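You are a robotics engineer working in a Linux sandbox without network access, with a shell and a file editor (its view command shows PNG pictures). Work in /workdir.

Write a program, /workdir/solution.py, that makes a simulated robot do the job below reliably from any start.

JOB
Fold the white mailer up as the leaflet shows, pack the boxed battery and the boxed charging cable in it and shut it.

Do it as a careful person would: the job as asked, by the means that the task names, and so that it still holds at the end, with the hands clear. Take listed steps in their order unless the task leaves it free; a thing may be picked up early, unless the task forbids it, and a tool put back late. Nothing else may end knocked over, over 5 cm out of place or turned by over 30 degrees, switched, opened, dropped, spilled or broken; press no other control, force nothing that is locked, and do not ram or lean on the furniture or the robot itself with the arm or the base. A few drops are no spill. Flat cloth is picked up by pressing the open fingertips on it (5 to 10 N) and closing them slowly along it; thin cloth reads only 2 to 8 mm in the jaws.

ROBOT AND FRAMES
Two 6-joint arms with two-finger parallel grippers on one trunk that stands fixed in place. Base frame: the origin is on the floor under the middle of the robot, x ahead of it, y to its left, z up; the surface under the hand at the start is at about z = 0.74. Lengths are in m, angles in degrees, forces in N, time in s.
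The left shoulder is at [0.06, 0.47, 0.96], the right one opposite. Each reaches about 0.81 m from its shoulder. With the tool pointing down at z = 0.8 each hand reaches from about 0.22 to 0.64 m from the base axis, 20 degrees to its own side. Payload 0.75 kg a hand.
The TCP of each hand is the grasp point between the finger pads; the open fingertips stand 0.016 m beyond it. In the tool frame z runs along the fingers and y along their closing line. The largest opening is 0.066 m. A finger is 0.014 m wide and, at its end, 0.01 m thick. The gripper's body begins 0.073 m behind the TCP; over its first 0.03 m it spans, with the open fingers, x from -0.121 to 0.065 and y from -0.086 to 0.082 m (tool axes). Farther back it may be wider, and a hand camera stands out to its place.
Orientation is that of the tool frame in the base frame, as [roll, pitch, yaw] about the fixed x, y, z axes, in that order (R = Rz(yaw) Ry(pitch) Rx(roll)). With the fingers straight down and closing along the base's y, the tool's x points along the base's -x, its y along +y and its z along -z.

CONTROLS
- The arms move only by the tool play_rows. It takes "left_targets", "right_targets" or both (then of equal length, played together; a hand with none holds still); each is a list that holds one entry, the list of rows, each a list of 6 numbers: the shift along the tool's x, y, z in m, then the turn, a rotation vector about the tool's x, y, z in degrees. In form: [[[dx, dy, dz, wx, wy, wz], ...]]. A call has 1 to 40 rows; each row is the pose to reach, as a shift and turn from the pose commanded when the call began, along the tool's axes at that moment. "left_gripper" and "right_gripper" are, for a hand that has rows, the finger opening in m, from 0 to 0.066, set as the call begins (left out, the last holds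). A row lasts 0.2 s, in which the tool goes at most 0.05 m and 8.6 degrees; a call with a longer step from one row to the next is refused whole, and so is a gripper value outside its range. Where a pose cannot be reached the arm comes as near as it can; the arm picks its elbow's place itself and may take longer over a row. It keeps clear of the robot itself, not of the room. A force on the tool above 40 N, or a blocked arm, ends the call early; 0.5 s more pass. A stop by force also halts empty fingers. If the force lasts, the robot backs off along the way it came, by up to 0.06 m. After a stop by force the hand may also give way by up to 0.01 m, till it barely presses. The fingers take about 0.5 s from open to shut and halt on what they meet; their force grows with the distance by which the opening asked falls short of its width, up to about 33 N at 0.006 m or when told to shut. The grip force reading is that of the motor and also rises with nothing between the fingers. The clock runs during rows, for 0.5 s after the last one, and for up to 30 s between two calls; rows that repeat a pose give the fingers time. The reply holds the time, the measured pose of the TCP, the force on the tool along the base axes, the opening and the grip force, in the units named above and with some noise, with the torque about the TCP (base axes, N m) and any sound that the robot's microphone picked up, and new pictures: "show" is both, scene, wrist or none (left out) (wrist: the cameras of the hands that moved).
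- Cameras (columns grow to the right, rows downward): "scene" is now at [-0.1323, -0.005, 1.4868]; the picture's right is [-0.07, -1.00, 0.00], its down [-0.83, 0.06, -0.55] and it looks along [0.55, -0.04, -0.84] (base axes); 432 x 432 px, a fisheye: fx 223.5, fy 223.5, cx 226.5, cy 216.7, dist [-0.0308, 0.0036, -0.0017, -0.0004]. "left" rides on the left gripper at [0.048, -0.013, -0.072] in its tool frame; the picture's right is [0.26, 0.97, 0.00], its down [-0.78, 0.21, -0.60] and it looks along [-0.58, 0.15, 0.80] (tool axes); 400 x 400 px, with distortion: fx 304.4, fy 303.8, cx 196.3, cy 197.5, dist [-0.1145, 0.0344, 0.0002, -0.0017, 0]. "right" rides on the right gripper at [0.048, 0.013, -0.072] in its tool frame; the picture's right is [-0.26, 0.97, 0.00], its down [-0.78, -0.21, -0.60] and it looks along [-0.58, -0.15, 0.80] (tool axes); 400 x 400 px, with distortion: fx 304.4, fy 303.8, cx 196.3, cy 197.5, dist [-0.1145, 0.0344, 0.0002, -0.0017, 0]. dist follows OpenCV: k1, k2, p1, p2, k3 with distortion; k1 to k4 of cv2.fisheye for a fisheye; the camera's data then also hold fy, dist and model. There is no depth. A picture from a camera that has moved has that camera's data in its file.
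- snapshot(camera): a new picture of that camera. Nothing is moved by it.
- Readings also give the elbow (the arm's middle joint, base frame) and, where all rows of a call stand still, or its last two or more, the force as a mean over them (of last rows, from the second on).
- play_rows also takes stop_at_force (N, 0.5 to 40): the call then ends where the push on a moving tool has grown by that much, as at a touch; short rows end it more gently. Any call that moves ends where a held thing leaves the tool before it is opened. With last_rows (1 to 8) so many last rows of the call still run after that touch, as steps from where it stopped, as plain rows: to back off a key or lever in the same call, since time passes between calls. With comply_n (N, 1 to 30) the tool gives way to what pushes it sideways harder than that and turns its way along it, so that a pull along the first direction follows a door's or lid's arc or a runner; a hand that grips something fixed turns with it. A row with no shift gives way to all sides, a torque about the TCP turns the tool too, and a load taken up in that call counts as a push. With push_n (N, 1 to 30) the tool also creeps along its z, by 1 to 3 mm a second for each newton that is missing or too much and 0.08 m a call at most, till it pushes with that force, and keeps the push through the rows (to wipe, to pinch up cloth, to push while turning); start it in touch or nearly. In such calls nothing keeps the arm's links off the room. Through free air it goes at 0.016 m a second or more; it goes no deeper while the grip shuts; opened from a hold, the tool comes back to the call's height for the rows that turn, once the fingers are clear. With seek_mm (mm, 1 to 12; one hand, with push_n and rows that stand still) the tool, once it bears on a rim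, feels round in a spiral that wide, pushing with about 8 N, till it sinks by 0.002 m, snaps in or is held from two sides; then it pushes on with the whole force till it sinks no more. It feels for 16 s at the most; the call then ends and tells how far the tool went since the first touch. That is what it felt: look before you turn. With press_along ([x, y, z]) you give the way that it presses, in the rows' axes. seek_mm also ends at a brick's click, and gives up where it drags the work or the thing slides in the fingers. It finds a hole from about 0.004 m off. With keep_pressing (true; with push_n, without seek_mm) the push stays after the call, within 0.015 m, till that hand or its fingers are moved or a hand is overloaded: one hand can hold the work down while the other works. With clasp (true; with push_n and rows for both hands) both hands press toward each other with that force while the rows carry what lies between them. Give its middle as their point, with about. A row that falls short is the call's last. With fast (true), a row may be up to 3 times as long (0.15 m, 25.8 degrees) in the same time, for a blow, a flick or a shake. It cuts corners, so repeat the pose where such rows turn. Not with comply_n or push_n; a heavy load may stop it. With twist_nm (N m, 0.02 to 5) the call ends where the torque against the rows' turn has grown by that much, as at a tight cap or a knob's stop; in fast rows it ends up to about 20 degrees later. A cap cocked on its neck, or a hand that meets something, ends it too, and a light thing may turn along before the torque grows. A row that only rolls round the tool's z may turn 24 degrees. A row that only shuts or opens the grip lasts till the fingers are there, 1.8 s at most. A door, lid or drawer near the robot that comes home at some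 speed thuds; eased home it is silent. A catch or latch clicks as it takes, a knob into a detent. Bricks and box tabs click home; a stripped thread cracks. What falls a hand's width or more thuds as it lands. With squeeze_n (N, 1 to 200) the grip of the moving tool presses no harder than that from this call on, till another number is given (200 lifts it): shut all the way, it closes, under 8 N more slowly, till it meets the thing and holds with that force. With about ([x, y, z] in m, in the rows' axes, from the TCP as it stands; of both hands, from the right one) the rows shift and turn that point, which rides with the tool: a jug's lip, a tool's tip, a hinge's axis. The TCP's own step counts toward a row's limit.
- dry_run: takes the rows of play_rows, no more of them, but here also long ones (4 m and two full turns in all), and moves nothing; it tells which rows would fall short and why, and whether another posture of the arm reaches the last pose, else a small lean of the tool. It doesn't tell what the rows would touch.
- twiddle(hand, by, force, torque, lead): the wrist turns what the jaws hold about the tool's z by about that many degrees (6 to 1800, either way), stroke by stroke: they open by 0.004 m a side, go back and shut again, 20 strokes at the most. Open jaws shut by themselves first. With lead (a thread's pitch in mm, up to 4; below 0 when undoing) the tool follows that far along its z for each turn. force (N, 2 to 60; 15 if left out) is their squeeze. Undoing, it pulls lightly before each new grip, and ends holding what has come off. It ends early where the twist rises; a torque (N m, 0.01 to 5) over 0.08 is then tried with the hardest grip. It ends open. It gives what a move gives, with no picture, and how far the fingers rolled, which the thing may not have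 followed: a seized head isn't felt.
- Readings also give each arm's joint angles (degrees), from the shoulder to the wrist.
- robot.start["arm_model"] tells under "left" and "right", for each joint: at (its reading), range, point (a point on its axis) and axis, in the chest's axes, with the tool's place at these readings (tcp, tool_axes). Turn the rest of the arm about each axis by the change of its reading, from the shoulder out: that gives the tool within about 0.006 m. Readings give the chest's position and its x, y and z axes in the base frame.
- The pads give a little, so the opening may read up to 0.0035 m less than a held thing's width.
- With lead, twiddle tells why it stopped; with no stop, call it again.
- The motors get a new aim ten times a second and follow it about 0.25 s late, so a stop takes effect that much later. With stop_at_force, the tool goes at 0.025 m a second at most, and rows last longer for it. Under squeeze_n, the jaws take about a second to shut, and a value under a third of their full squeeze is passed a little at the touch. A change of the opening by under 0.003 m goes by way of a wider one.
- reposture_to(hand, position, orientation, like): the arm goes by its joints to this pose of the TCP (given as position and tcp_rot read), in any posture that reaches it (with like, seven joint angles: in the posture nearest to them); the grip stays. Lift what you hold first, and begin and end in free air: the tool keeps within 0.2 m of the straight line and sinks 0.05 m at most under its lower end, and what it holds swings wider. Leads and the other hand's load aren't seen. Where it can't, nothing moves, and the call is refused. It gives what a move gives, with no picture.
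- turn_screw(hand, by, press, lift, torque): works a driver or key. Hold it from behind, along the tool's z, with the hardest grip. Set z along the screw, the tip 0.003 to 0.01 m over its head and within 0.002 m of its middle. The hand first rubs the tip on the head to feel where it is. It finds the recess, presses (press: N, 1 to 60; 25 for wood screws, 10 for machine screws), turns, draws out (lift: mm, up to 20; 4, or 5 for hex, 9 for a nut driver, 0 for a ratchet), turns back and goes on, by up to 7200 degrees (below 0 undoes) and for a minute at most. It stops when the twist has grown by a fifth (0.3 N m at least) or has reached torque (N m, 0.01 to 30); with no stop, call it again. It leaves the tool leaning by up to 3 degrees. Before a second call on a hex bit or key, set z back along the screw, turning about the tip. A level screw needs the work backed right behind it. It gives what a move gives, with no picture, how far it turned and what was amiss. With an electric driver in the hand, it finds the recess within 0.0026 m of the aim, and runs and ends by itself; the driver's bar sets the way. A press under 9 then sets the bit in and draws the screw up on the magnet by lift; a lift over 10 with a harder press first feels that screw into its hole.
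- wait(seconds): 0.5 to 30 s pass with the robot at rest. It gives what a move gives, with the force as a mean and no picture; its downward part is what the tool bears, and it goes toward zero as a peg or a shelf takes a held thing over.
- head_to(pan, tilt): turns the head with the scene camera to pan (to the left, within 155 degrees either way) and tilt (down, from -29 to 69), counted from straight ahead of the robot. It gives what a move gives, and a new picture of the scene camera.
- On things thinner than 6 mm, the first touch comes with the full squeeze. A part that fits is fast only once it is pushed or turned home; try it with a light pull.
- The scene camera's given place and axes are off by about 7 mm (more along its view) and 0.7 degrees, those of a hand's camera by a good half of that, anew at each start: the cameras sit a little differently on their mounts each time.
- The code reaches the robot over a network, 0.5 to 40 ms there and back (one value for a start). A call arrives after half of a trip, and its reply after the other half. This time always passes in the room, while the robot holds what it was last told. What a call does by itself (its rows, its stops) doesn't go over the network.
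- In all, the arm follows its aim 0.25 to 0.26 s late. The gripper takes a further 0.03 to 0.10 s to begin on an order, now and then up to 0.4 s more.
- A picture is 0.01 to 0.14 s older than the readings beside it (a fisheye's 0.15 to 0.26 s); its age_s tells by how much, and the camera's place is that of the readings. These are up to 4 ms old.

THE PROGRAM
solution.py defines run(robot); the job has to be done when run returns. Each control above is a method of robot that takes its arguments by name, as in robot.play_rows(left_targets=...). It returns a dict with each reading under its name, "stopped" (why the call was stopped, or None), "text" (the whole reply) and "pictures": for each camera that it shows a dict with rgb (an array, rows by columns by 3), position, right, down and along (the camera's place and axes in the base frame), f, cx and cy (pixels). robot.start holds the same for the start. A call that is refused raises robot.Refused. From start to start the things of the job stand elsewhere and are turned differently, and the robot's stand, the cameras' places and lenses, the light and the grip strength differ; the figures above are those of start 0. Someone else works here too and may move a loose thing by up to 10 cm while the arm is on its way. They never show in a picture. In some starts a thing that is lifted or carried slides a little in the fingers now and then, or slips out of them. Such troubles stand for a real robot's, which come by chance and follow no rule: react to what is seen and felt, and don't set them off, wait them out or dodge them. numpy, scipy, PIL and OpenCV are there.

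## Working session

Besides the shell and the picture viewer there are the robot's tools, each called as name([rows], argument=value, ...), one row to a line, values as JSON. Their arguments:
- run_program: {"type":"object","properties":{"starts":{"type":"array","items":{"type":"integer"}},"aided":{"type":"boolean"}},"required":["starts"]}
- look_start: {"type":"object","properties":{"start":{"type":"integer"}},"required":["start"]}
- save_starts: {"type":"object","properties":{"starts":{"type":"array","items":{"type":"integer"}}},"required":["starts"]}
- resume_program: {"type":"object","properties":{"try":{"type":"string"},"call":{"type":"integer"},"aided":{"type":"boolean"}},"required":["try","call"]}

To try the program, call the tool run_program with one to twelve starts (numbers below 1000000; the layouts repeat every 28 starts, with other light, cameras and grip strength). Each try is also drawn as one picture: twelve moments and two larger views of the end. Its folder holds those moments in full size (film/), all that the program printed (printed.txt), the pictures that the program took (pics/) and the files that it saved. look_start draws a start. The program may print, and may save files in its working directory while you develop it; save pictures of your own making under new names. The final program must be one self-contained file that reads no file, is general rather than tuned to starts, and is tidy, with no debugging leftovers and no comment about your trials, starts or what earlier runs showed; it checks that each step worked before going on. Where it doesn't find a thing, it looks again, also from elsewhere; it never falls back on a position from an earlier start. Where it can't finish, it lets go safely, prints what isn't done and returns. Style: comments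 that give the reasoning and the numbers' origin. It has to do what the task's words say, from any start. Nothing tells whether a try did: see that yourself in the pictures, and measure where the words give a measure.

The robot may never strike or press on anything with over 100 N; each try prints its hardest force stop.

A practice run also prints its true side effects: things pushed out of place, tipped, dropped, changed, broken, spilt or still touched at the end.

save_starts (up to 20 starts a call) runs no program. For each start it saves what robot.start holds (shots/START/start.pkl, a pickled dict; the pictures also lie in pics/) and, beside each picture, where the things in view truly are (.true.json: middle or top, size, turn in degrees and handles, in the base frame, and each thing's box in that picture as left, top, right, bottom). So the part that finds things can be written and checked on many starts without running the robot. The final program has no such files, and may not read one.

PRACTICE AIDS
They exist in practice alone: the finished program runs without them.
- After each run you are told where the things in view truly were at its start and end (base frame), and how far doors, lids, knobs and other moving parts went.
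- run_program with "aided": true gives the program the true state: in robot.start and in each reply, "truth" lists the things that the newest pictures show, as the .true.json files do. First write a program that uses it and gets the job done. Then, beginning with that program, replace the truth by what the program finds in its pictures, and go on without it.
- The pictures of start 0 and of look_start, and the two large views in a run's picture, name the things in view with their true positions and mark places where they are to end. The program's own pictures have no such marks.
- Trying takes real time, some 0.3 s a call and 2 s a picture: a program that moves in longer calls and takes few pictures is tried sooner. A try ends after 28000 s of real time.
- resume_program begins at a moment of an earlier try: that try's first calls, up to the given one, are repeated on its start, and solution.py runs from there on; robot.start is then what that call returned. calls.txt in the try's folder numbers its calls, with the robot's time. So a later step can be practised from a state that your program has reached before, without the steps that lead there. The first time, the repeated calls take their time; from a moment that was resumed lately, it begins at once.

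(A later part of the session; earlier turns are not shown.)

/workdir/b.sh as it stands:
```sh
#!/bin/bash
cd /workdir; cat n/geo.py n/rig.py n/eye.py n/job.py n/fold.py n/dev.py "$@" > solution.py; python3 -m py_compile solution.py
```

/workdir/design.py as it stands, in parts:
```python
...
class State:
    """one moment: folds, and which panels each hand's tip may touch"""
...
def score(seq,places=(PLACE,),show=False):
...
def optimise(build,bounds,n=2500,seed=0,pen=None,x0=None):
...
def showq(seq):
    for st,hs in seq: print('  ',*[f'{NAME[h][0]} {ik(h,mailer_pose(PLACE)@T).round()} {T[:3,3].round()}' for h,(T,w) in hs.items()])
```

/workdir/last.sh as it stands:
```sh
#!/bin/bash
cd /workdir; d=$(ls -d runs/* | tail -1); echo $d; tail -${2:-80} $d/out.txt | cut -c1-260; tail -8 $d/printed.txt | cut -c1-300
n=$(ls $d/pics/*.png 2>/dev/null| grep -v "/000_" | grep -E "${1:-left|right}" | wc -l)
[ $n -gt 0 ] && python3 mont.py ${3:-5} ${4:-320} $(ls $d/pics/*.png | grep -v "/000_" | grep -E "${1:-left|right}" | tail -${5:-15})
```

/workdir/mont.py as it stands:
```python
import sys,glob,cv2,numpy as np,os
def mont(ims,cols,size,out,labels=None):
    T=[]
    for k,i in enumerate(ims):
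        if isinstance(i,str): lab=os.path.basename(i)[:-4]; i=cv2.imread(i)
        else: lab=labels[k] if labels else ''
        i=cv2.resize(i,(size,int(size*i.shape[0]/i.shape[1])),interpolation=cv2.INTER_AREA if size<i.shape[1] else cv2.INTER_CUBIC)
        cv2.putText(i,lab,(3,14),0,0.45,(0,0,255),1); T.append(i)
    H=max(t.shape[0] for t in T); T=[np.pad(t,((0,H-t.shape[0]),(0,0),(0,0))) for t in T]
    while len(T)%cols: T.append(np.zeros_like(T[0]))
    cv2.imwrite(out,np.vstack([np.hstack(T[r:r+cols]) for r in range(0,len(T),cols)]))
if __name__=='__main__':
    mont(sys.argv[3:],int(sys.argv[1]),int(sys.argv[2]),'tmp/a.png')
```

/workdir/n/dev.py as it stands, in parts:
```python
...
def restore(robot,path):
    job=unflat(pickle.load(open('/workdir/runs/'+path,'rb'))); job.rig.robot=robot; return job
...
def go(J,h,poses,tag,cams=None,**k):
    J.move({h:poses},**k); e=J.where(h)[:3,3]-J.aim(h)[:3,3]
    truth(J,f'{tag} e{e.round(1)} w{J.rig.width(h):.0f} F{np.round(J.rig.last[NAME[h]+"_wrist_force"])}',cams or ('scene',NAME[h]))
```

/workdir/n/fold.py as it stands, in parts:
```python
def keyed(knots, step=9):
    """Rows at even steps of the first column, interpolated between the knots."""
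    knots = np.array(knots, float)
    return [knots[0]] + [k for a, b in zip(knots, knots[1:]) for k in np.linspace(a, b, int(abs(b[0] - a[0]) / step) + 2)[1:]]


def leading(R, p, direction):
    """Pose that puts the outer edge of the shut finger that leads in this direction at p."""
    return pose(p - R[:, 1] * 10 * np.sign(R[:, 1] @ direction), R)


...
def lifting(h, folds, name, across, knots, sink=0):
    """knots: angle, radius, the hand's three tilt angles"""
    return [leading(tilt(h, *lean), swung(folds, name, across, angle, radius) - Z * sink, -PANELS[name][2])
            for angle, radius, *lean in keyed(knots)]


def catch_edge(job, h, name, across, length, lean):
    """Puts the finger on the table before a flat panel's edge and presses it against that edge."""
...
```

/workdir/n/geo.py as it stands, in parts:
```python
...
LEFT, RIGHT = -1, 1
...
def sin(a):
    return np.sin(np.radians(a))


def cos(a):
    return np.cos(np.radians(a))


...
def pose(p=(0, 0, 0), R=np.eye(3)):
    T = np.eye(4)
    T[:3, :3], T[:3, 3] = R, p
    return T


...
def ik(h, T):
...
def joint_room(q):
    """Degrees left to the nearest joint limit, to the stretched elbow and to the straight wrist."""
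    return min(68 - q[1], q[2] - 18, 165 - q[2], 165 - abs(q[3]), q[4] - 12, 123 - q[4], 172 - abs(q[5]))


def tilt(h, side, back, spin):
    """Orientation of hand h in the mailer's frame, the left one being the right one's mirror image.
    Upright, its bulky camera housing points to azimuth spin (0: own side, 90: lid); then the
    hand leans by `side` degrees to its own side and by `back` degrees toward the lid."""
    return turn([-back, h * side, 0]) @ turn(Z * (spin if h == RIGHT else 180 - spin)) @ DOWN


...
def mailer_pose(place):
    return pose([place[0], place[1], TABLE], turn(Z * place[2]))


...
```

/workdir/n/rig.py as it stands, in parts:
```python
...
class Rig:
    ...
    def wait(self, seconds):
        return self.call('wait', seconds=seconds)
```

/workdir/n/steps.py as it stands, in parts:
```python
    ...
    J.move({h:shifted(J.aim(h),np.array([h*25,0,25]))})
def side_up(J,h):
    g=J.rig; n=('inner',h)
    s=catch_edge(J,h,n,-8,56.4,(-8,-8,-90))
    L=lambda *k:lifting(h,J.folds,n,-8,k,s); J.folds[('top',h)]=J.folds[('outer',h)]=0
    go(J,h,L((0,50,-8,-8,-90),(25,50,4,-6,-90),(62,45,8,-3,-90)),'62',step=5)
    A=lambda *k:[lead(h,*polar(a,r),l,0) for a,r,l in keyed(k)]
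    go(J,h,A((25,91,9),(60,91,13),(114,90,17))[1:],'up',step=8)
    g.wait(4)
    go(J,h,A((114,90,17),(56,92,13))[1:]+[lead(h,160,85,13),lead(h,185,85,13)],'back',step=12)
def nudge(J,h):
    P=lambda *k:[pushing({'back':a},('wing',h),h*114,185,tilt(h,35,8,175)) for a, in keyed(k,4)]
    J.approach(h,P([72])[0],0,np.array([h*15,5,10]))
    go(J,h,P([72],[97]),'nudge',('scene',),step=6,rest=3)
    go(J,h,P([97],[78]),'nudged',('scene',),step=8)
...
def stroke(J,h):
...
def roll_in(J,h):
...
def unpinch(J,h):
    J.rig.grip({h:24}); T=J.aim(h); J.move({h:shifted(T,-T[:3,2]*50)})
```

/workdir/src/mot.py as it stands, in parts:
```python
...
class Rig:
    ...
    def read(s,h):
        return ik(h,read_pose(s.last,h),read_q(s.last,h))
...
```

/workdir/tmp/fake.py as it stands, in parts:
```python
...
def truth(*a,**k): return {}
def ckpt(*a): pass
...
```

```bash
cd /workdir; cat n/eye.py; cat design.py; cat tmp/d12.py; cat tmp/fake.py; cat runs/062_start5/out.txt | cut -c1-220
```

```text
# ---------------------------------------------------------------- cameras
def camera_in_hand(h):
    return TCP @ pose([48, 13 * h, -72], turn(Z * (90 + 14.8 * h)) @ turn(X * -36.55))


def hand_camera(h, q, zero, mount):
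    return fk(h, q + zero) @ camera_in_hand(h) @ twist(mount)


def looking(h, eye, at, spin):
    """Pose of the hand that puts its camera at eye, with the point `at` in the picture's free upper part."""
    along = unit(np.array(at) - eye)
    right = unit(np.cross(along, [0.01, 0.02, 1]))
    R = np.c_[right, np.cross(along, right), along] @ turn(Z * spin) @ turn(X * -7)
    return pose(eye, R) @ inv(camera_in_hand(h))


class View:
    """A picture and the pose of the camera that took it."""

    def __init__(self, picture, camera=None):
        self.rgb = picture['rgb'].astype(np.float32)
        self.K = np.array([[picture['f'], 0, picture['cx']], [0, picture['fy'], picture['cy']], [0, 0, 1]])
        self.dist, self.fisheye = np.array(picture['dist'], float), picture['model'] == 'fisheye'
        if camera is None:
            u, _, v = np.linalg.svd(np.c_[picture['right'], picture['down'], picture['along']])
            camera = pose(np.array(picture['position']) * 1000, u @ v)
        self.camera = camera

    def project(self, P, camera=None):
        x, y, z = np.moveaxis(apply(inv(self.camera if camera is None else camera), P), -1, 0)
        k = self.dist
        if self.fisheye:
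            r = np.hypot(x, y) + 1e-9
            t = np.arctan2(r, z)
            scale = t * np.polyval(np.r_[k[3::-1], 1], t * t) / r
            u, v = x * scale, y * scale
        else:
            a, b = x / np.maximum(z, 0.1), y / np.maximum(z, 0.1)
            r2 = np.minimum(a * a + b * b, 2)
            scale = np.polyval([k[4], k[1], k[0], 1], r2)
            u = a * scale + 2 * k[2] * a * b + k[3] * (r2 + 2 * a * a)
            v = b * scale + 2 * k[3] * a * b + k[2] * (r2 + 2 * b * b)
        return np.stack([u, v], -1) * np.diag(self.K)[:2] + self.K[:2, 2]

    def from_above(self, xs, ys, z):
        gx, gy = np.meshgrid(xs, ys, indexing='ij')
        return sample(self.rgb, self.project(np.stack([gx, gy, np.full(gx.shape, z)], -1)))


def sample(image, uv):
    uv = np.asarray(uv, np.float32)
    grid = uv if uv.ndim == 3 else uv[None]
    return cv2.remap(image, grid[..., 0], grid[..., 1], cv2.INTER_LINEAR).reshape(uv.shape[:-1] + image.shape[2:])


HALF = np.array([(11, -111.6), (88.4, -111.6), (88.4, -110.3), (112.5, -108.8), (137, -94.8), (137, -58.5), (137, -54.8),
                 (148.8, -54.8), (149, -51.8), (210, -48.8), (210, -38), (211.5, -38), (211.5, -19), (210, -19), (210, 19),
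                 (211.5, 19), (211.5, 38), (210, 38), (210, 48.8), (149, 51.8), (148.8, 54.8), (137, 54.8), (137, 58.5),
                 (137, 94.8), (112.5, 108.8), (97, 109.8), (100, 119.5), (108, 126), (117, 136.5), (131.3, 158),
                 (131.3, 195), (82.3, 212.5), (79.3, 216), (79.3, 248), (73.5, 262.7), (70, 265), (60, 268.5), (0, 268.5)])


def blank_rim():
    points, normals = [], []
    for a, b in zip(HALF, HALF[1:]):
        length = np.linalg.norm(b - a)
        d = (b - a) / length
        if length >= 12 and a[1] != 248:
            for t in np.arange(3, length - 2, 5):
                for s in HANDS:
                    points.append([*(a + d * t) * [s, 1], CARD / 2])
                    normals.append([s * d[1], -d[0], 0])
    return np.array(points), np.array(normals)


def find_blank(view):
    cell, n = 4, 72
    xs, ys = np.arange(0, 850, cell), np.arange(-550, 550, cell)
    image = view.from_above(xs, ys, TABLE) + 1
    blueness = image[..., 2] / image[..., 0]
    middle = np.outer((xs > 250) & (xs < 550), abs(ys) < 350)
    lit = image[..., 0] > 0.55 * np.percentile(image[middle][:, 0], 70)
    wood, white = np.percentile(blueness[middle & lit], [25, 85])
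    score = np.clip((blueness - (wood + white) / 2) / (white - wood) * 3, -1, 1) * lit * (blueness < white + 0.2)
    best = (-1, None)
    for yaw in range(-180, 180, 3):
        R = turn(Z * yaw)[:2, :2]
        outline = (np.r_[HALF, HALF[::-1] * [-1, 1]] - [0, 60]) @ R.T
        shape = np.zeros((2 * n + 1, 2 * n + 1), np.uint8)
        cv2.fillPoly(shape, [np.round((outline[:, ::-1] / cell + n) * 16).astype(np.int32)], 1, shift=4)
        around, rim = cv2.dilate(shape, np.ones((11, 11))) - shape, shape - cv2.erode(shape, np.ones((11, 11)))
        kernel = (rim / rim.sum() + 0.5 * shape / shape.sum() - 1.5 * around / around.sum()) / 3
        match = cv2.filter2D(score.astype(np.float32), -1, kernel, borderType=cv2.BORDER_CONSTANT)
        i, j = np.unravel_index(match.argmax(), match.shape)
        if match[i, j] > best[0]:
            best = (match[i, j], np.r_[[xs[i], ys[j]] - R @ [0, 60], yaw])
    return best


def find_edges(view, camera, P, N, reach):
    blue = cv2.GaussianBlur(view.rgb[..., 2], (0, 0), 0.8)
    uv = view.project(P, camera)
    along, out = view.project(P + np.cross(Z, N) * 2, camera) - uv, view.project(P + N * 2, camera) - uv
    normal = np.c_[along[:, 1], -along[:, 0]]
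    normal *= (np.sign((normal * out).sum(1)) / (np.linalg.norm(normal, axis=1) + 1e-9))[:, None]
    s = np.arange(-reach - 1, reach + 1.1, 0.5)
    values = sample(blue, uv[:, None] + normal[:, None] * s[:, None])
    drop, s = values[:, :-4] - values[:, 4:], s[2:-2]
    i, k = np.arange(len(P)), np.clip(drop.argmax(1), 1, len(s) - 2)
    a, b, c = drop[i, k - 1], drop[i, k], drop[i, k + 1]
    edge = uv + normal * (s[k] + 0.25 * np.clip((a - c) / np.minimum(a - 2 * b + c, -1e-6), -2, 2))[:, None]
    card, wood = sample(view.rgb, edge - normal * 3) + 1, sample(view.rgb, edge + normal * 3) + 1
    ok = ((b > 8) & (wood[:, 0] > 0.55 * card[:, 0]) & (card[:, 2] / card[:, 0] > 0.72)
          & (wood[:, 2] / wood[:, 0] < 0.85 * card[:, 2] / card[:, 0])
          & (edge > 4).all(1) & (edge < len(blue) - 5).all(1) & (apply(inv(camera), P)[:, 2] > 30))
    return P[ok], edge[ok], normal[ok]


def edge_errors(view, camera, P, edge, normal):
    return ((view.project(P, camera) - edge) * normal).sum(1)


def match_blank(view, place, reaches=(30, 20, 10, 5, 3)):
    start, x = inv(mailer_pose(place)) @ view.camera, np.zeros(6)
    for reach in reaches:
        found = find_edges(view, start @ twist(x), *BLANK_RIM, reach)

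        def errors(x):
            return np.r_[edge_errors(view, start @ twist(x), *found), x / [10, 10, 10, 3, 3, 3] * reach / 10]
        x = least_squares(errors, x, loss='soft_l1' if reach > 10 else 'cauchy', f_scale=reach / 6,
                          x_scale=[10, 10, 10, 1, 1, 1]).x
    return found if len(found[0]) > 50 and np.median(abs(errors(x))) < 0.5 else None


BLANK_RIM = blank_rim()


def survey_postures(h, place, count=6):
    rng, options = np.random.default_rng(3), []
    for _ in range(20000):
        at = apply(mailer_pose(place), [rng.uniform(-30, 100) * h, rng.uniform(-20, 120), 0])
        eye = at + rng.uniform([-150, -170, 200], [150, 170, 330])
        T = looking(h, eye, at, rng.uniform(0, 360))
        q = ik(h, T)
        if joint_room(q) > 6 and T[2, 3] > 850 and T[2, 2] < -0.55 and 250 < T[0, 3] < 500 and abs(q[3]) < 60 and eye[0] > 220:
            options.append(q)
        if len(options) == 60:
            break
    options, chosen = np.array(options), options[:1]
    while len(chosen) < count:
        apart = np.min([np.linalg.norm((options - q) * [3, 2, 2, 2, 2, 1], axis=1) for q in chosen], 0)
        chosen.append(options[apart.argmax()])
    return sorted(chosen, key=lambda q: q[5])


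def calibrate(rig, place):
    shots = []
    for h in HANDS:
        for q in survey_postures(h, place):
            picture = rig.swing({h: [q]}, show='wrist')['pictures'][NAME[h]]
            q = rig.read_joints(h)
            view = View(picture, hand_camera(h, q, np.zeros(6), np.zeros(6)))
            found = match_blank(view, place)
            if found:
                shots.append((h, q, view, found))
        rig.swing({h: [ik(h, PARK[h])]})
    spread = np.tile([1.5] * 6 + [3, 3, 5, 0.4, 0.4, 0.4], 2)

    def errors(x):
        to_mailer, arms = inv(mailer_pose(place + x[24:])), dict(zip(HANDS, x[:24].reshape(2, 2, 6)))
        return np.concatenate([x[:24] / spread * 1.5] + [edge_errors(view, to_mailer @ hand_camera(h, q, *arms[h]), *found)
                                                         for h, q, view, found in shots])
    fit = least_squares(errors, np.zeros(27), loss='soft_l1', f_scale=0.7)
    for h, (zero, mount) in zip(HANDS, fit.x[:24].reshape(2, 2, 6)):
        rig.arm[h].zero, rig.arm[h].mount = zero, mount
    say('calibrated', len(shots), np.median(abs(fit.fun)).round(2), place + fit.x[24:])
    return place + fit.x[24:]
exec(open('/workdir/n/geo.py').read()); exec(open('/workdir/n/fold.py').read())
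np.set_printoptions(precision=1,suppress=True,linewidth=200)
from scipy.optimize import differential_evolution
PLACE=(345,0,-90)
def cloud(folds):
    F=frames(folds); return {n:apply(F[n],P) for n,P in PANEL_POINTS.items()}
class State:
    """one moment: folds, and which panels each hand's tip may touch"""
    def __init__(s,folds,touch={},near={}):
        s.folds=folds; c=cloud(folds); s.P=np.concatenate(list(c.values()))
        s.names=[n for n in c for _ in c[n]]
        s.touch={h:np.array([n in touch.get(h,()) for n in s.names]) for h in HANDS}
        s.near={h:np.array([n in near.get(h,()) for n in s.names]) for h in HANDS}
        s.up=s.P[:,2]>4
def margins(st,hands,place=PLACE):
    """hands: {h:(T,opening)} in box frame -> dict of margins, 1 = just enough"""
    B=mailer_pose(place); m={}; pts={}
    for h,(T,w) in hands.items():
        n=NAME[h][0]; q=ik(h,B@T); m[n+'q']=joint_room(q)/10
        t,f,b=hand_distance(T,w,st.P); tc=st.touch[h]; nr=st.near[h]; o=st.up&~tc&~nr
        if o.any():
            for k,d,need in (('tip',t,6),('fing',f,7),('body',b,12)):
                i=np.argmin(np.where(o,d,999)); m[f'{n}{k}:{st.names[i]}']=d[i]/need
        if (tc&st.up).any(): m[n+'fing*']=(f[tc&st.up].min()+3)/5; m[n+'body*']=b[tc&st.up].min()/10
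        if (nr&st.up).any(): m[n+'body+']=b[nr&st.up].min()/10
        F,Bd=hand_points(T,w); pts[h]=np.r_[F,Bd]
        m[n+'table']=Bd[:,2].min()/28; m[n+'ftable']=(F[np.r_[0:len(F)]%len(FINGER_POINTS)>=8,2].min()+2)/6
        W=apply(B,pts[h]); m[n+'plat']=np.maximum(W[:,0]-172,W[:,2]-826).min()/10
        m[n+'leaf']=(635+np.clip(W[:,2]-740,0,300)*0.3-W[:,0]).min()/20
    if len(hands)==2:
        m['hands']=min(min(d.min() for d in hand_distance(hands[h][0],hands[h][1],pts[-h])) for h in HANDS)/20
    return m
def score(seq,places=(PLACE,),show=False):
    allm=[]
    for i,(st,hands) in enumerate(seq):
        for pl in places: allm+=[(v,k,i) for k,v in margins(st,hands,pl).items()]
    v=np.array([a[0] for a in allm])
    if show:
        seen=set(); out=[]
        for a in sorted(allm,key=lambda a:a[0]):
            if a[1] not in seen and a[0]<2.2: seen.add(a[1]); out.append(f'{a[1]}@{a[2]}={a[0]:.1f}')
        print('  ',' '.join(out[:9]))
    return -np.log(np.exp(-3*np.clip(v,-20,9)).sum())/3
def optimise(build,bounds,n=2500,seed=0,pen=None,x0=None):
    lo,hi=np.array(bounds,float).T; rng=np.random.default_rng(seed)
    f=lambda x:score(build(x))-(pen(x) if pen else 0)
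    k=30; pop=lo+(hi-lo)*rng.random((k*3,len(lo)))
    if x0 is not None: pop[0]=x0
    val=np.array([f(x) for x in pop]); i=np.argsort(-val)[:k]; pop,val=pop[i],val[i]
    for it in range(n):
        j=it%k; a,b=rng.choice(k,2,replace=False); best=pop[np.argsort(-val)[rng.integers(6)]]
        x=pop[j]+rng.uniform(.4,.9)*(best-pop[j]+pop[a]-pop[b]); x=np.clip(np.where(rng.random(len(x))<.85,x,pop[j]),lo,hi)
        v=f(x)
        if v>val[j]: pop[j],val[j]=x,v
    x=pop[val.argmax()].round(); print('best',round(val.max(),2),[int(v) for v in x]); score(build(x),show=True); return x
def draw(seq,path='/workdir/tmp/a.png',views=((-60,30),(0,0),(90,0)),size=260):
    rows=[]
    for az,el in views:
        V=turn(X*(-90+el))@turn(Z*az); row=[]
        for st,hands in seq:
            im=np.full((size,size,3),255,np.uint8); polys=[]; F=frames(st.folds)
            for n,p in PANELS.items(): polys.append((apply(F[n],p[3]),(200,225,235)))
            for h,(T,w) in hands.items():
                cs=[b.corners for b in BODY]+[(s.corners+Y*w/2)*[1,k,1] for s in (FINGERTIP,FINGER) for k in (1,-1)]
                for c in cs:
                    c=apply(T,c); hull=cv2.convexHull((c@V.T)[:,:2].astype(np.float32),returnPoints=False)[:,0]
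                    polys.append((c[hull],(120,120,220) if h==RIGHT else (220,150,120)))
            for P,col in sorted(polys,key=lambda p:(p[0]@V.T)[:,2].mean()-(500 if p[0][:,2].max()<4 else 0)):
                uv=(((P-[0,20,80])@V.T)[:,:2]*[1,-1]*size/460+size/2).round().astype(np.int32)
                cv2.fillPoly(im,[uv],col); cv2.polylines(im,[uv],True,(0,0,0))
            row.append(im)
        rows.append(np.hstack(row))
    cv2.imwrite(path,np.vstack(rows))
def hold(h,x,y,lean,az,w=66):
    return pose([h*x,y,CARD+7*abs(sin(lean))],tilt(h,lean*cos(az),lean*sin(az),az+180)),w
def lerp(t,ts,vs):
    vs=np.array(vs,float); return np.array([np.interp(t,ts,v) for v in vs.T])

def showq(seq):
    for st,hs in seq: print('  ',*[f'{NAME[h][0]} {ik(h,mailer_pose(PLACE)@T).round()} {T[:3,3].round()}' for h,(T,w) in hs.items()])
exec(open('design.py').read())
h=LEFT; n=('wing',h)
for flap in ({('outer',h):44,('inner',h):32},):
    S={b:State({'front':90,'back':b,('back ear',h):85,('front ear',h):80,**flap},{LEFT:[n]}) for b in (74,97)}
    def build(x): return [(s,{LEFT:(pushing(s.folds,n,-x[3],x[4],tilt(h,*x[:3])),0)}) for s in S.values()]
    for b in ((120,200),(-130,-50),(-30,60)):
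        x=optimise(build,[(0,80),(-15,45),b,(108,120),(160,195)],n=700); showq(build(x))
# offline: run main() against a robot that does exactly what is asked (finds planning errors)
import sys,time
src=open('/workdir/solution.py').read(); exec(src)
np.set_printoptions(precision=1,suppress=True,linewidth=200)
say=lambda *a:print(*a)
def truth(*a,**k): return {}
def ckpt(*a): pass
def fcall(self,name,**args):
    self.n=getattr(self,'n',0)+1
    return {**self.last,'stopped':None}
Rig.call=fcall
Rig.read_joints=lambda self,h:self.arm[h].q
t=time.time(); main(None); print('ok',round(time.time()-t,1),'s')
catch ('inner', -1) 2.6 [ 1.6  0.2 -1.4]
T 140 pass1 moved [-0.4 -0.5  0.6] front=90 back=83 Lfe=77 Lt=14 Li=22
T 142 pass2 moved [-0.7 -0.3  0.6] Lt=-0 Li=6
T 145 62 e[-1.2  1.3  2.8] w0 F[-6.  8.  2.] moved [-0.2 -0.7  0. ] Lbe=82 Lt=15 Li=47
T 148 up e[ 0.5 -0.7  1.3] w0 F[-10.  12.   3.] moved [1.4 0.3 0.2] front=87 back=82 Lfe=89 Lbe=88 Lo=83 Lt=12 Li=60
T 152 back e[ 0.8 -0.4  1.1] w0 F[ 10. -10.  -3.] moved [-0.4  0.1  0.5] Lfe=85 Lo=44 Lt=1 Li=33
T 155 nudge e[-0.5  0.9  0.9] w0 F[15. -8. -4.] moved [-1.6  0.9  0.4] front=89 back=92 lid=4 Lw=5 Lo=42
T 157 nudged e[-0.4 -0.9  0.4] w0 F[-14.   7.   2.] moved [-0.4  0.   0.4] back=89 lid=2 Lw=2
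T 162 stop e[-0.3 -0.2  2.1] w0 F[-9. 13.  2.] moved [-0.1  0.4 -0. ] back=87 Lfe=89 Lo=88 Lt=3 Li=38
T 165 s1 e[ 5.8 -3.  -1.1] w0 F[-6. 17.  4.] moved [-0.7  0.   0.4] Lo=90 Lt=17 Li=62
T 168 s2 e[ 6.  -2.1 -3.4] w0 F[-3. 13.  9.] moved [-0. -0. -0.] Lo=90 Lt=83 Li=40
T 171 s3 e[ 4.4 -2.8 -3.8] w0 F[ 6. -8. 16.] moved [-0.3  0.6 -0. ] Lo=88 Lt=96 Li=30
T 175 free e[-0.2 -0.6  1.3] w0 F[ 10. -14.  -4.] moved [-0.  0. -0.] Lbe=84 Lo=50 Lt=54 Li=34
T 178 open e[ 0.6 -0.7  0.5] w42 F[  9. -11.  -5.] moved [ 0.  -0.2 -0.1] 
T 181 arc e[-0.7 -0.4  0.3] w42 F[-8. 12.  4.] moved [-0.1  0.1  0.1] back=86 Lbe=88 Lo=77 Lt=69 Li=40
T 184 d e[ 1.4 -0.3  2.8] w43 F[-9. 16.  5.] moved [ 0.2 -0.3 -0.4] Lo=90 Lt=63 Li=38
T 187 e e[1.5 1.  4.6] w42 F[-8. 20.  6.] moved [ 0.2 -0.5 -0.4] Lt=83 Li=49
T 190 centre e[ 0.9 -1.   1.1] w42 F[  9. -15.  -9.] moved [ 0.  -0.1  0.3] Lo=89 Lt=91 Li=65
CKPT centre-1 call 190 t 378.3
T 192 shut 5.8 moved [0.3 1.7 0.2] Lo=90 Lt=74 Li=106
T 194 eased 6.3 moved [ 0. -0.  0.] 
call 195 ['heard: click, click']
T 197 down e[ 0.2 -1.1 -1.5] w6 F[ 1. -4. 10.] moved [-0.2 -0.   0.1] Lt=89 Li=91
T 201 up e[-1.3  0.9  0.9] w24 F[ -1.   2. -10.] moved [-0.1  0.1 -0. ] 
T 204 unpinched moved [-6.4 -3.2 -3. ] lid=0
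CKPT left call 205 t 396.7
T 213 pinched e[ 1.2 -0.6  1.1] w2 F[-8. 10.  5.] moved [-0.   0.   0.9] Rbe=-10
T 218 ('back ear', 1) e[ 1.9 -0.8 -2.7] w0 F[-6. -9.  7.] moved [ 1.1 -1.  -0.3] Lbe=89 Rbe=128
T 222 rest e[ 1.  -1.2 -1. ] w0 F[-3. -1. -9.] moved [0.6 0.1 0.5] Rbe=75
T 227 ('front ear', 1) e[ 1.7 -0.8 -1.6] w0 F[ -6. -10.   8.] moved [0.6 0.2 0.1] Rfe=129
T 231 rest e[ 0.8 -0.2 -0.1] w0 F[  8.   7. -10.] moved [ 0.2 -0.2 -0.2] Rfe=75
CKPT ears call 232 t 459.0
catch ('inner', 1) 1.8 [ 2.   0.8 -1.1]
T 237 pass1 moved [-0.2  0.1  0.2] front=90 Rt=14 Ri=24
T 239 pass2 moved [-0.2 -0.2  0.2] Rt=-0 Ri=7
T 242 62 e[1.1 1.4 2.9] w0 F[ -9. -10.   3.] moved [0.2 0.6 0.4] Rt=14 Ri=48
T 245 up e[ 0.1 -0.8 -1. ] w0 F[ -7. -12.   3.] moved [ 0.3 -0.2 -0.1] Rt=-1 Ri=27
T 249 back e[-0.1 -0.2  1.6] w0 F[10.  9. -4.] moved [ 0.1 -0.2 -0.1] 
T 254 stop e[ 0.8 -0.9 -0.4] w0 F[ -7. -13.   1.] moved [-0.1 -0.1  0. ] 
T 257 s1 e[-10.1  -9.8  -4. ] w0 F[ -7. -14.   1.] moved [-0.  0. -0.] 
HANDS 258 19
T 260 s2 e[ -5.4 -11.9 -13.6] w0 F[ -7. -16.   2.] moved [ 0. -0.  0.] 
HANDS 261 19
T 263 s3 e[  4.1 -11.9 -20.9] w0 F[-4. -5.  2.] moved [-0.2  0.  -0.1] Lt=89 Rfe=65
T 267 free e[-0.   1.1  1.3] w0 F[ 9. 12. -3.] moved [ 0.1 -0.1 -0.1] 
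T 270 open e[0.1 0.4 1.5] w41 F[10. 10. -4.] moved [ 0. -0. -0.] 
T 273 arc e[ 0.2 -0.6 -0.4] w41 F[ -7. -11.   4.] moved [ 0.  -0.2  0.1] 
T 276 d e[-3.6  0.6  3.2] w41 F[ -7. -13.   3.] moved [-0.3 -0.2 -0. ] Rfe=81
HANDS 277 17
T 279 e e[-7.4  2.3  6.9] w41 F[-2. -7.  5.] moved [-2.7 -0.4 -0.6] front=91 Rfe=82
HANDS 280 19
T 282 centre e[0.7 0.1 0.8] w41 F[10. 13. -8.] moved [-0.1 -0.1  0.3] tilt 1 Rfe=56 Rbe=72
CKPT centre1 call 282 t 528.5
T 284 shut 0.2 moved [ 0.  -0.  -0.3] tilt 1 Rfe=64
T 286 eased 0.2 moved [ 0.3  0.  -0. ] tilt 1 
T 289 down e[ 4.6 -1.3 -2.5] w0 F[-4. -6. 13.] moved [-0.3  0.4  0.5] 
T 293 up e[0.8 0.4 0.7] w24 F[-1. -2. -9.] moved [-0.  -0.3 -0.1] tilt 1 Rfe=60
T 296 unpinched moved [0.  0.2 0.1] 
CKPT tray call 296 t 542.3
```

View /workdir/start0/pics/000_scene.png

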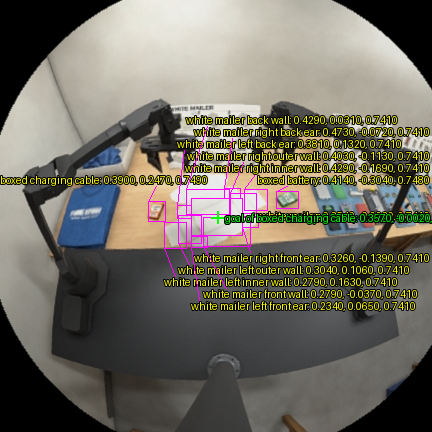

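```bash
cd /workdir; export OMP_NUM_THREADS=1; python3 - <<'E'
import re
s=open('n/steps.py').read()
s=s.replace("""L((0,50,-8,-8,-90),(25,50,4,-6,-90),(62,45,8,-3,-90))""","""L((0,50,-8,-8,-90),(25,50,4,-6,-90),(45,47,19,-4,-90),(62,39,32,-3,-90))""")
s=s.replace("""A((25,91,9),(60,91,13),(114,90,17))[1:]""","""A((23,88,32),(60,88,24),(114,88,17))[1:]""")
s=s.replace("""A((114,90,17),(56,92,13))""","""A((114,88,17),(56,92,13))""")
open('n/steps.py','w').write(s)
E
cat > n/e9.py <<'E'
def main(robot):
    J=restore(robot,'062_start5/ck_ears.pkl'); g=J.rig; h=RIGHT
    side_up(J,h)
    J.folds.update({('outer',h):44,('inner',h):32})
    stroke(J,h); roll_in(J,h)
    J.folds.update({(k,h):90 for k in ('outer','top','inner','front ear','back ear')})
    unpinch(J,LEFT); truth(J,'unpinched')
    ckpt(J,'tray')
E
./b.sh n/steps.py n/e9.py; python3 tmp/fake.py
```

```text
catch ('inner', 1) 5.0 [-7.  0. -5.]Traceback (most recent call last):
  File "/workdir/tmp/fake.py", line 13, in <module>
    t=time.time(); main(None); print('ok',round(time.time()-t,1),'s')
                   ~~~~^^^^^^
  File "<string>", line 853, in main
  File "<string>", line 815, in side_up
  File "<string>", line 786, in go
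  File "<string>", line 599, in move
  File "<string>", line 367, in move
  File "<string>", line 286, in joints
Failed: the right hand cannot reach a pose [  39.   20.  126.   32.   20. -174.]
```

resume_program(try="runs/062_start5", call=232, aided=true)

```text
start 5: the program ran to its end; ended at 478 s after 7 calls; force stops 0; side effects: spares box front is still touched; picture: runs/063_start5/film.png
truly, at the start (base frame, m): white mailer middle [0.304, -0.008, 0.741], turned -81.0 degrees; boxed battery middle [0.323, -0.343, 0.748], turned 127.0 degrees; white mailer inside top [0.308, -0.008, 0.742], turned -81.0 degrees; boxed charging cable middle [0.296, 0.302, 0.749], turned 161.0 degrees; white mailer right outer wall middle [0.321, -0.127, 0.741], turned to -0.0 degrees (shut 90.0, open 0.0); white mailer right wall top middle [0.326, -0.158, 0.741], turned to 0.0 degrees (shut 90.0, open 0.0); white mailer right inner wall middle [0.331, -0.188, 0.741], turned to 0.0 degrees (shut 90.0, open 0.0); white mailer right back ear middle [0.4, -0.107, 0.741], turned to 0.0 degrees (shut 90.0, open 0.0); white mailer right front ear middle [0.24, -0.131, 0.741], turned to -0.0 degrees (shut 90.0, open 0.0); white mailer back wall middle [0.385, 0.004, 0.741], turned to -0.0 degrees (shut 90.0, open 0.0); white mailer front wall middle [0.222, -0.02, 0.741], turned to 0.0 degrees (shut 90.0, open 0.0); white mailer right lid wing middle [0.483, -0.087, 0.741], turned to 0.0 degrees (shut 90.0, open 0.0); white mailer left back ear middle [0.367, 0.114, 0.741], turned to 0.0 degrees (shut 90.0, open 0.0); white mailer left outer wall middle [0.286, 0.111, 0.741], turned to -0.0 degrees (shut 90.0, open 0.0); white mailer left wall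 top middle [0.281, 0.141, 0.741], turned to 0.0 degrees (shut 90.0, open 0.0); white mailer left inner wall middle [0.277, 0.172, 0.741], turned to 0.0 degrees (shut 90.0, open 0.0)
truly, at the end (base frame, m): white mailer middle [0.335, -0.001, 0.741], turned -88.0 degrees; boxed battery middle [0.323, -0.343, 0.748], turned 127.0 degrees; white mailer inside top [0.339, 0.0, 0.742], turned -88.0 degrees; boxed charging cable middle [0.296, 0.302, 0.749], turned 161.0 degrees; white mailer right inner wall middle [0.342, -0.182, 0.744], turned to 6.7 degrees (shut 90.0, open 0.0); white mailer left front ear middle [0.302, 0.087, 0.768], turned to 89.5 degrees (shut 90.0, open 0.0); white mailer front wall middle [0.282, -0.002, 0.77], turned to 89.8 degrees (shut 90.0, open 0.0); white mailer left wall top middle [0.332, 0.088, 0.799], turned to 89.5 degrees (shut 90.0, open 0.0); white mailer left inner wall middle [0.332, 0.085, 0.771], turned to 90.0 degrees (shut 90.0, open 0.0); white mailer left outer wall middle [0.332, 0.09, 0.77], turned to 89.5 degrees (shut 90.0, open 0.0); white mailer right wall top middle [0.34, -0.152, 0.741], turned to -0.1 degrees (shut 90.0, open 0.0); white mailer left back ear middle [0.364, 0.089, 0.77], turned to 89.4 degrees (shut 90.0, open 0.0); white mailer right outer wall middle [0.339, -0.12, 0.741], turned to 0.0 degrees (shut 90.0, open 0.0); white mailer back wall middle [0.391, 0.001, 0.77], turned to 85.4 degrees (shut 90.0, open 0.0); white mailer right back ear middle [0.372, -0.094, 0.77], turned to 75.6 degrees (shut 90.0, open 0.0); white mailer left lid wing middle [0.393, 0.106, 0.852], turned to 1.2 degrees (shut 90.0, open 0.0)
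truly, parts that move: white mailer right outer wall turns from 90 (shut) to 0 (open) degrees: -0 at the start, -0.1 to 0.4 on the way, 0 at the end; white mailer right wall top turns from 90 (shut) to 0 (open) degrees: 0 at the start, -0.1 to 13.9 on the way, -0.1 at the end; white mailer right inner wall turns from 90 (shut) to 0 (open) degrees: 0 at the start, 0 to 22.8 on the way, 6.7 at the end; white mailer right back ear turns from 90 (shut) to 0 (open) degrees: 0 at the start, 0 to 75.6 on the way, 75.6 at the end; white mailer right front ear turns from 90 (shut) to 0 (open) degrees: -0 at the start, -0.1 to 129.6 on the way, 75.2 at the end; white mailer back wall turns from 90 (shut) to 0 (open) degrees: -0 at the start, -0 to 91.9 on the way, 85.4 at the end; white mailer front wall turns from 90 (shut) to 0 (open) degrees: 0 at the start, 0 to 89.8 on the way, 89.8 at the end; white mailer right lid wing turns from 90 (shut) to 0 (open) degrees: 0 at the start, 0 to 0.1 on the way, 0.1 at the end
```

```bash
cd /workdir; ./last.sh xxx 40
```

```text
runs/063_start5
catch ('inner', 1) 2.2 [ 4.9  0.8 -0.8]
T 237 pass1 moved [-0.4 -0.6  0.3] front=90 back=85 Lfe=90 Lbe=89 Lo=90 Lt=90 Li=90 Rfe=75 Rt=14 Ri=23
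T 239 pass2 moved [-0.7 -0.8  0.1] Lw=1 Rt=-0 Ri=7
),(62,39,32,-3,-90)),'62',step=5)
    ~~^^^^^^^^^^^^^^^^^^^^^^^^^^^^^^^^^^^^^^^^^^^^^^^^^^^^^^^^^^^^^^^^^^^^^^^^^^^^^^^^^^^^^^^^^^
  File "solution.py", line 786, in go
    J.move({h:poses},**k); e=J.where(h)[:3,3]-J.aim(h)[:3,3]
    ~~~~~~^^^^^^^^^^^^^^^
  File "solution.py", line 599, in move
    return self.rig.move({h: self.world(T) for h, T in targets.items()}, **options)
           ~~~~~~~~~~~~~^^^^^^^^^^^^^^^^^^^^^^^^^^^^^^^^^^^^^^^^^^^^^^^^^^^^^^^^^^^
  File "solution.py", line 367, in move
    paths[h] += [(self.arm[h].joints(between(at[h], to[h], (i + 1) / rows)), force[h]) for i in range(rows)]
                  ~~~~~~~~~~~~~~~~~~^^^^^^^^^^^^^^^^^^^^^^^^^^^^^^^^^^^^^^^
  File "solution.py", line 286, in joints
    raise Failed(f'the {NAME[self.h]} hand cannot reach a pose {q.round()}')
<run_path>.Failed: the right hand cannot reach a pose [  39.   20.  126.   32.   21. -173.]
```

```bash
cd /workdir; export OMP_NUM_THREADS=1; cat > tmp/q.py <<'E'
exec(open('design.py').read())
h=RIGHT
for pl in ((345,0,-90),(330,0,-86),(330,-15,-94),(360,15,-90)):
  for side,back,spin in ((32,-3,-90),(32,6,-90),(32,12,-90),(26,4,-90),(26,-3,-90),(32,6,-80),(24,-3,-90)):
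    T=pose([182,-8,32],tilt(h,side,back,spin)); q=ik(h,mailer_pose(pl)@T); print(pl,side,back,spin,q.round(),round(joint_room(q)))
E
python3 tmp/q.py
```

```text
(345, 0, -90) 32 -3 -90 [ 33.  22. 128.  72.  26. 147.] 14
(345, 0, -90) 32 6 -90 [ 30.  25. 122.  59.  36. 160.] 12
(345, 0, -90) 32 12 -90 [ 29.  28. 117.  54.  44. 166.] 6
(345, 0, -90) 26 4 -90 [ 34.  24. 121.  48.  33. 173.] -1
(345, 0, -90) 26 -3 -90 [ 36.  21. 126.  54.  24. 168.] 4
(345, 0, -90) 32 6 -80 [ 30.  25. 122.  59.  36. 150.] 22
(345, 0, -90) 24 -3 -90 [ 37.  21. 125.  47.  24. 175.] -3
(330, 0, -86) 32 -3 -90 [ 32.  23. 127.  69.  28. 147.] 16
(330, 0, -86) 32 6 -90 [ 30.  26. 121.  56.  39. 159.] 13
(330, 0, -86) 32 12 -90 [ 29.  29. 116.  51.  46. 164.] 8
(330, 0, -86) 26 4 -90 [ 33.  24. 120.  46.  35. 171.] 1
(330, 0, -86) 26 -3 -90 [ 35.  22. 125.  52.  26. 165.] 7
(330, 0, -86) 32 6 -80 [ 30.  26. 121.  56.  39. 149.] 23
(330, 0, -86) 24 -3 -90 [ 36.  22. 124.  47.  26. 172.] 0
(330, -15, -94) 32 -3 -90 [ 35.  18. 136.  85.  22. 138.] 10
(330, -15, -94) 32 6 -90 [ 31.  21. 130.  67.  32. 155.] 17
(330, -15, -94) 32 12 -90 [ 29.  24. 126.  61.  39. 161.] 11
(330, -15, -94) 26 4 -90 [ 35.  20. 129.  54.  28. 171.] 1
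(330, -15, -94) 26 -3 -90 [ 38.  18. 133.  63.  19. 163.] 7
(330, -15, -94) 32 6 -80 [ 31.  21. 130.  67.  32. 145.] 20
(330, -15, -94) 24 -3 -90 [ 39.  17. 132.  54.  19. 173.] -1
(360, 15, -90) 32 -3 -90 [ 34.  24. 123.  68.  26. 153.] 14
(360, 15, -90) 32 6 -90 [ 31.  28. 117.  56.  37. 164.] 8
(360, 15, -90) 32 12 -90 [ 30.  30. 113.  52.  45. 169.] 3
(360, 15, -90) 26 4 -90 [ 34.  26. 116.  45.  34. 177.] -5
(360, 15, -90) 26 -3 -90 [ 37.  24. 121.  50.  25. 173.] -1
(360, 15, -90) 32 6 -80 [ 31.  28. 117.  56.  37. 154.] 18
(360, 15, -90) 24 -3 -90 [ 37.  24. 120.  43.  25. 180.] -8
```

```bash
cd /workdir; export OMP_NUM_THREADS=1; cat > tmp/d13.py <<'E'
exec(open('design.py').read())
h=RIGHT
base={'front':90,'back':87,('back ear',h):80,('front ear',h):80,**{(k,-h):90 for k in ('outer','top','inner','front ear','back ear')}}
anchor=(pose([-48,-53.6,38],tilt(-h,28,0,0)),2)
def polar(a,r): return 90.7+r*cos(a),0.9+r*sin(a)
ang=(23,55,85,108)
S=[State({**base,('outer',h):a-23,('inner',h):55,('top',h):8},{h:[('inner',h)],-h:['front']},{-h:[('front ear',-h),('top',-h),('inner',-h),('outer',-h)]}) for a in ang]
def build(x):
    out=[]
    for a,s in zip(ang,S):
        t=(a-23)/85; R=tilt(h,*(np.array(x[:3])*(1-t)+np.array(x[3:6])*t)); px,pz=polar(a,88)
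        out.append((s,{h:(leading(R,np.array([px,-8,pz]),-X),0),-h:anchor}))
    return out
for x in ([32,-3,90,45,-3,90],[32,5,90,50,5,90],[32,-8,90,40,-8,75]):
    print(x,score(build(x),show=True)); showq(build(x))
x=optimise(build,[(30,40),(-10,12),(80,100),(20,60),(-20,12),(50,100)],n=500); showq(build(x))
E
python3 tmp/d13.py | cut -c1-200
```

```text
   lfing*@0=0.8 rbody:('wing', 1)@3=1.0 lq@0=1.2 rfing*@0=1.2 rq@0=1.4 rtable@0=2.1
[32, -3, 90, 45, -3, 90] 0.16943459635383049
   r [ 33.  23. 128.  73.  26. -33.] [180.  -8.  30.] l [ 54.  29. 110.  43.  24. 107.] [-48. -54.  38.]
   r [ 36.  19. 126.  73.  29. -28.] [149.  -8.  67.] l [ 54.  29. 110.  43.  24. 107.] [-48. -54.  38.]
   r [ 40.  21. 121.  78.  29. -29.] [106.  -8.  82.] l [ 54.  29. 110.  43.  24. 107.] [-48. -54.  38.]
   r [ 43.  25. 118.  87.  29. -34.] [71. -8. 78.] l [ 54.  29. 110.  43.  24. 107.] [-48. -54.  38.]
   rbody:('wing', 1)@3=0.3 lfing*@0=0.8 rfing*@0=1.2 lq@0=1.2 rtable@0=2.0
[32, 5, 90, 50, 5, 90] 0.005739407024868487
   r [ 31.  25. 122.  60.  35. -21.] [180.  -8.  30.] l [ 54.  29. 110.  43.  24. 107.] [-48. -54.  38.]
   r [ 32.  22. 121.  66.  39. -23.] [149.  -8.  67.] l [ 54.  29. 110.  43.  24. 107.] [-48. -54.  38.]
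   r [ 36.  24. 118.  76.  40. -27.] [105.  -8.  81.] l [ 54.  29. 110.  43.  24. 107.] [-48. -54.  38.]
   r [ 39.  28. 115.  86.  40. -33.] [70. -8. 77.] l [ 54.  29. 110.  43.  24. 107.] [-48. -54.  38.]
   lfing*@0=0.8 rq@3=0.9 rfing*@0=1.2 lq@0=1.2 rbody:('wing', 1)@3=1.6 rtable@0=2.0
[32, -8, 90, 40, -8, 75] 0.08347407685984791
   r [ 35.  22. 131.  86.  21. -46.] [180.  -8.  30.] l [ 54.  29. 110.  43.  24. 107.] [-48. -54.  38.]
   r [ 38.  17. 128.  77.  22. -26.] [149.  -9.  67.] l [ 54.  29. 110.  43.  24. 107.] [-48. -54.  38.]
   r [ 43.  19. 123.  76.  22. -15.] [106.  -9.  82.] l [ 54.  29. 110.  43.  24. 107.] [-48. -54.  38.]
   r [ 47.  22. 118.  82.  21. -13.] [ 71. -10.  78.] l [ 54.  29. 110.  43.  24. 107.] [-48. -54.  38.]
best 0.22 [39, 2, 90, 54, -13, 79]
   lfing*@0=0.8 lq@0=1.2 rtable@0=1.6 rfing*@0=1.6 rbody:('wing', 1)@3=2.0 rq@2=2.1
   r [ 29.  26. 127.  79.  35. -41.] [179.  -8.  29.] l [ 54.  29. 110.  43.  24. 107.] [-48. -54.  38.]
   r [ 33.  21. 129.  91.  34. -45.] [148.  -8.  66.] l [ 54.  29. 110.  43.  24. 107.] [-48. -54.  38.]
   r [ 39.  22. 128. 110.  33. -54.] [105.  -9.  81.] l [ 54.  29. 110.  43.  24. 107.] [-48. -54.  38.]
   r [ 44.  26. 126. 128.  34. -66.] [69. -9. 76.] l [ 54.  29. 110.  43.  24. 107.] [-48. -54.  38.]
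```

```bash
cd /workdir; export OMP_NUM_THREADS=1; python3 - <<'E'
s=open('n/steps.py').read()
a=s.index('def side_up'); b=s.index('def nudge')
s=s[:a]+'''def side_up(J,h):
    g=J.rig; n=('inner',h)
    s=catch_edge(J,h,n,-8,56.4,(-8,-8,90))
    L=lambda *k:lifting(h,J.folds,n,-8,k,s); J.folds[('top',h)]=J.folds[('outer',h)]=0
    go(J,h,L((0,50,-8,-8,90),(25,50,4,-4,90),(45,47,19,0,90),(62,39,32,0,90)),'62',step=5)
    A=lambda *k:[leading(tilt(h,*l),np.array([h*polar(a,r)[0],-8,polar(a,r)[1]]),-h*X) for a,r,*l in keyed(k)]
    go(J,h,A((23,88,32,0,90),(60,88,36,0,88),(108,88,44,-4,82))[1:],'up',step=8)
    g.wait(4)
    go(J,h,A((108,88,44,-4,82),(54,92,34,0,88),(42,122,30,0,90))[1:],'back',step=12)
'''+s[b:]
open('n/steps.py','w').write(s)
E
./b.sh n/steps.py n/e9.py; python3 tmp/fake.py
```

```text
catch ('inner', 1) 5.0 [-7.  0. -5.]
HANDS 246 19
HANDS 247 19
HANDS 253 17
HANDS 254 18
ok 1.0 s
```

resume_program(try="runs/062_start5", call=232, aided=true)

```text
start 5: the program ran to its end; ended at 542 s after 64 calls; force stops 0; side effects: none; picture: runs/064_start5/film.png
truly, at the start (base frame, m): white mailer middle [0.304, -0.008, 0.741], turned -81.0 degrees; boxed battery middle [0.323, -0.343, 0.748], turned 127.0 degrees; white mailer inside top [0.308, -0.008, 0.742], turned -81.0 degrees; boxed charging cable middle [0.296, 0.302, 0.749], turned 161.0 degrees; white mailer right outer wall middle [0.321, -0.127, 0.741], turned to -0.0 degrees (shut 90.0, open 0.0); white mailer right wall top middle [0.326, -0.158, 0.741], turned to 0.0 degrees (shut 90.0, open 0.0); white mailer right inner wall middle [0.331, -0.188, 0.741], turned to 0.0 degrees (shut 90.0, open 0.0); white mailer right back ear middle [0.4, -0.107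, 0.741], turned to 0.0 degrees (shut 90.0, open 0.0); white mailer right front ear middle [0.24, -0.131, 0.741], turned to -0.0 degrees (shut 90.0, open 0.0); white mailer back wall middle [0.385, 0.004, 0.741], turned to -0.0 degrees (shut 90.0, open 0.0); white mailer front wall middle [0.222, -0.02, 0.741], turned to 0.0 degrees (shut 90.0, open 0.0); white mailer right lid wing middle [0.483, -0.087, 0.741], turned to 0.0 degrees (shut 90.0, open 0.0); white mailer left back ear middle [0.367, 0.114, 0.741], turned to 0.0 degrees (shut 90.0, open 0.0); white mailer left outer wall middle [0.286, 0.111, 0.741], turned to -0.0 degrees (shut 90.0, open 0.0); white mailer left wall top middle [0.281, 0.141, 0.741], turned to 0.0 degrees (shut 90.0, open 0.0); white mailer left inner wall middle [0.277, 0.172, 0.741], turned to 0.0 degrees (shut 90.0, open 0.0)
truly, at the end (base frame, m): white mailer middle [0.34, -0.001, 0.741], turned -90.0 degrees; boxed battery middle [0.323, -0.343, 0.748], turned 127.0 degrees; white mailer inside top [0.344, -0.001, 0.742], turned -90.0 degrees; boxed charging cable middle [0.296, 0.302, 0.749], turned 161.0 degrees; white mailer left front ear middle [0.311, 0.087, 0.768], turned to 89.5 degrees (shut 90.0, open 0.0); white mailer right front ear middle [0.305, -0.106, 0.768], turned to 46.5 degrees (shut 90.0, open 0.0); white mailer right back ear middle [0.374, -0.097, 0.77], turned to 73.4 degrees (shut 90.0, open 0.0); white mailer left inner wall middle [0.34, 0.084, 0.771], turned to 89.9 degrees (shut 90.0, open 0.0); white mailer front wall middle [0.287, -0.002, 0.77], turned to 91.2 degrees (shut 90.0, open 0.0); white mailer right outer wall middle [0.34, -0.121, 0.742], turned to 1.7 degrees (shut 90.0, open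 0.0); white mailer lid middle [0.402, -0.001, 0.851], turned to 0.5 degrees (shut 90.0, open 0.0); white mailer right wall top middle [0.341, -0.153, 0.744], turned to 22.5 degrees (shut 90.0, open 0.0); white mailer right inner wall middle [0.341, -0.177, 0.762], turned to 13.5 degrees (shut 90.0, open 0.0); white mailer left lid wing middle [0.402, 0.103, 0.852], turned to 1.2 degrees (shut 90.0, open 0.0); white mailer back wall middle [0.396, -0.001, 0.77], turned to 85.3 degrees (shut 90.0, open 0.0); white mailer tuck flap middle [0.408, -0.001, 0.929], turned to -0.0 degrees (shut 90.0, open 0.0)
truly, parts that move: white mailer right outer wall turns from 90 (shut) to 0 (open) degrees: -0 at the start, -0.1 to 8.6 on the way, 1.7 at the end; white mailer right wall top turns from 90 (shut) to 0 (open) degrees: 0 at the start, -0.6 to 24.3 on the way, 22.5 at the end; white mailer right inner wall turns from 90 (shut) to 0 (open) degrees: 0 at the start, 0 to 31 on the way, 13.5 at the end; white mailer right back ear turns from 90 (shut) to 0 (open) degrees: 0 at the start, 0 to 75.6 on the way, 73.4 at the end; white mailer right front ear turns from 90 (shut) to 0 (open) degrees: -0 at the start, -0 to 80.2 on the way, 46.5 at the end; white mailer back wall turns from 90 (shut) to 0 (open) degrees: -0 at the start, -0 to 85.4 on the way, 85.3 at the end; white mailer front wall turns from 90 (shut) to 0 (open) degrees: 0 at the start, 0 to 91.2 on the way, 91.2 at the end; white mailer right lid wing turns from 90 (shut) to 0 (open) degrees: 0 at the start, 0 to 0.1 on the way, 0 at the end
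```

```bash
cd /workdir; ./last.sh xxx 40
```

```text
runs/064_start5
catch ('inner', 1) 2.3 [ 7.5 -0.4 -0.9]
T 237 pass1 moved [-0.3 -0.5  0.2] front=90 back=85 Lw=1 Rbe=76 Rt=14 Ri=23
T 239 pass2 moved [-0.6 -0.6  0. ] Ri=7
T 242 62 e[ 1.4 -0.2 -1.4] w0 F[2. 1. 4.] moved [-0.6 -0.4  0.1] Rfe=75 Ro=9 Rt=11 Ri=31
T 245 up e[ 1.4 -0.4 -1.2] w0 F[-6. -8.  6.] moved [ 0.7 -0.8 -0.1] front=89 Lbe=89 Lo=90 Lt=90 Li=90 Ro=3 Rt=24 Ri=14
T 249 back e[-0.7 -0.2  0.8] w0 F[10.  7. -8.] moved [ 0.1 -0.   0. ] 
T 254 stop e[ 0.4 -0.4 -0.6] w0 F[ -8. -12.   0.] moved [ 0.1 -0.2  0.1] Lfe=90 Rt=22
T 257 s1 e[-9.2 -9.  -3.8] w0 F[ -8. -14.   1.] moved [ 0.  0. -0.] 
T 260 s2 e[ -5.3 -12.1 -13.8] w0 F[ -7. -14.   1.] moved [-0. -0.  0.] 
T 263 s3 e[  4.4 -10.7 -20.4] w0 F[-3. -5.  2.] moved [-0.2 -0.   0. ] Rfe=65
T 267 free e[0.4 1.2 1.3] w0 F[ 9. 13. -3.] moved [-0. -0.  0.] 
T 270 open e[-0.1  0.5  1.6] w42 F[ 9. 10. -5.] moved [-0.  0.  0.] 
T 273 arc e[ 0.2 -0.2 -1.1] w42 F[-7. -8.  4.] moved [-0. -0.  0.] 
T 276 d e[-3.6  1.   3.3] w42 F[ -5. -12.   4.] moved [-0.3 -0.3 -0.3] Rfe=80
HANDS 277 18
T 279 e e[-4.5  2.1  4.9] w42 F[ -5. -14.   6.] moved [-2.4 -0.  -0.4] front=91 Rfe=78
HANDS 280 20
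T 282 centre e[0.2 0.4 0.8] w42 F[ 7. 14. -8.] moved [ 0.  0. -0.] tilt 1 Rfe=58 Rbe=73 Ro=2
CKPT centre1 call 282 t 528.7
T 284 shut 0.1 moved [ 0. -0.  0.] tilt 1 
T 286 eased 0.1 moved [-0. -0.  0.] tilt 1 
T 289 down e[ 3.5 -0.9 -3.7] w0 F[ 2.  1. 10.] moved [0.2 0.  0.4] Rfe=58
T 293 up e[0.7 0.3 1.3] w24 F[ -2.  -1. -10.] moved [-0.2 -0.1 -0.1] Rfe=45
T 296 unpinched moved [ 7.   0.3 -1.6] Rfe=46
CKPT tray call 296 t 541.9
```

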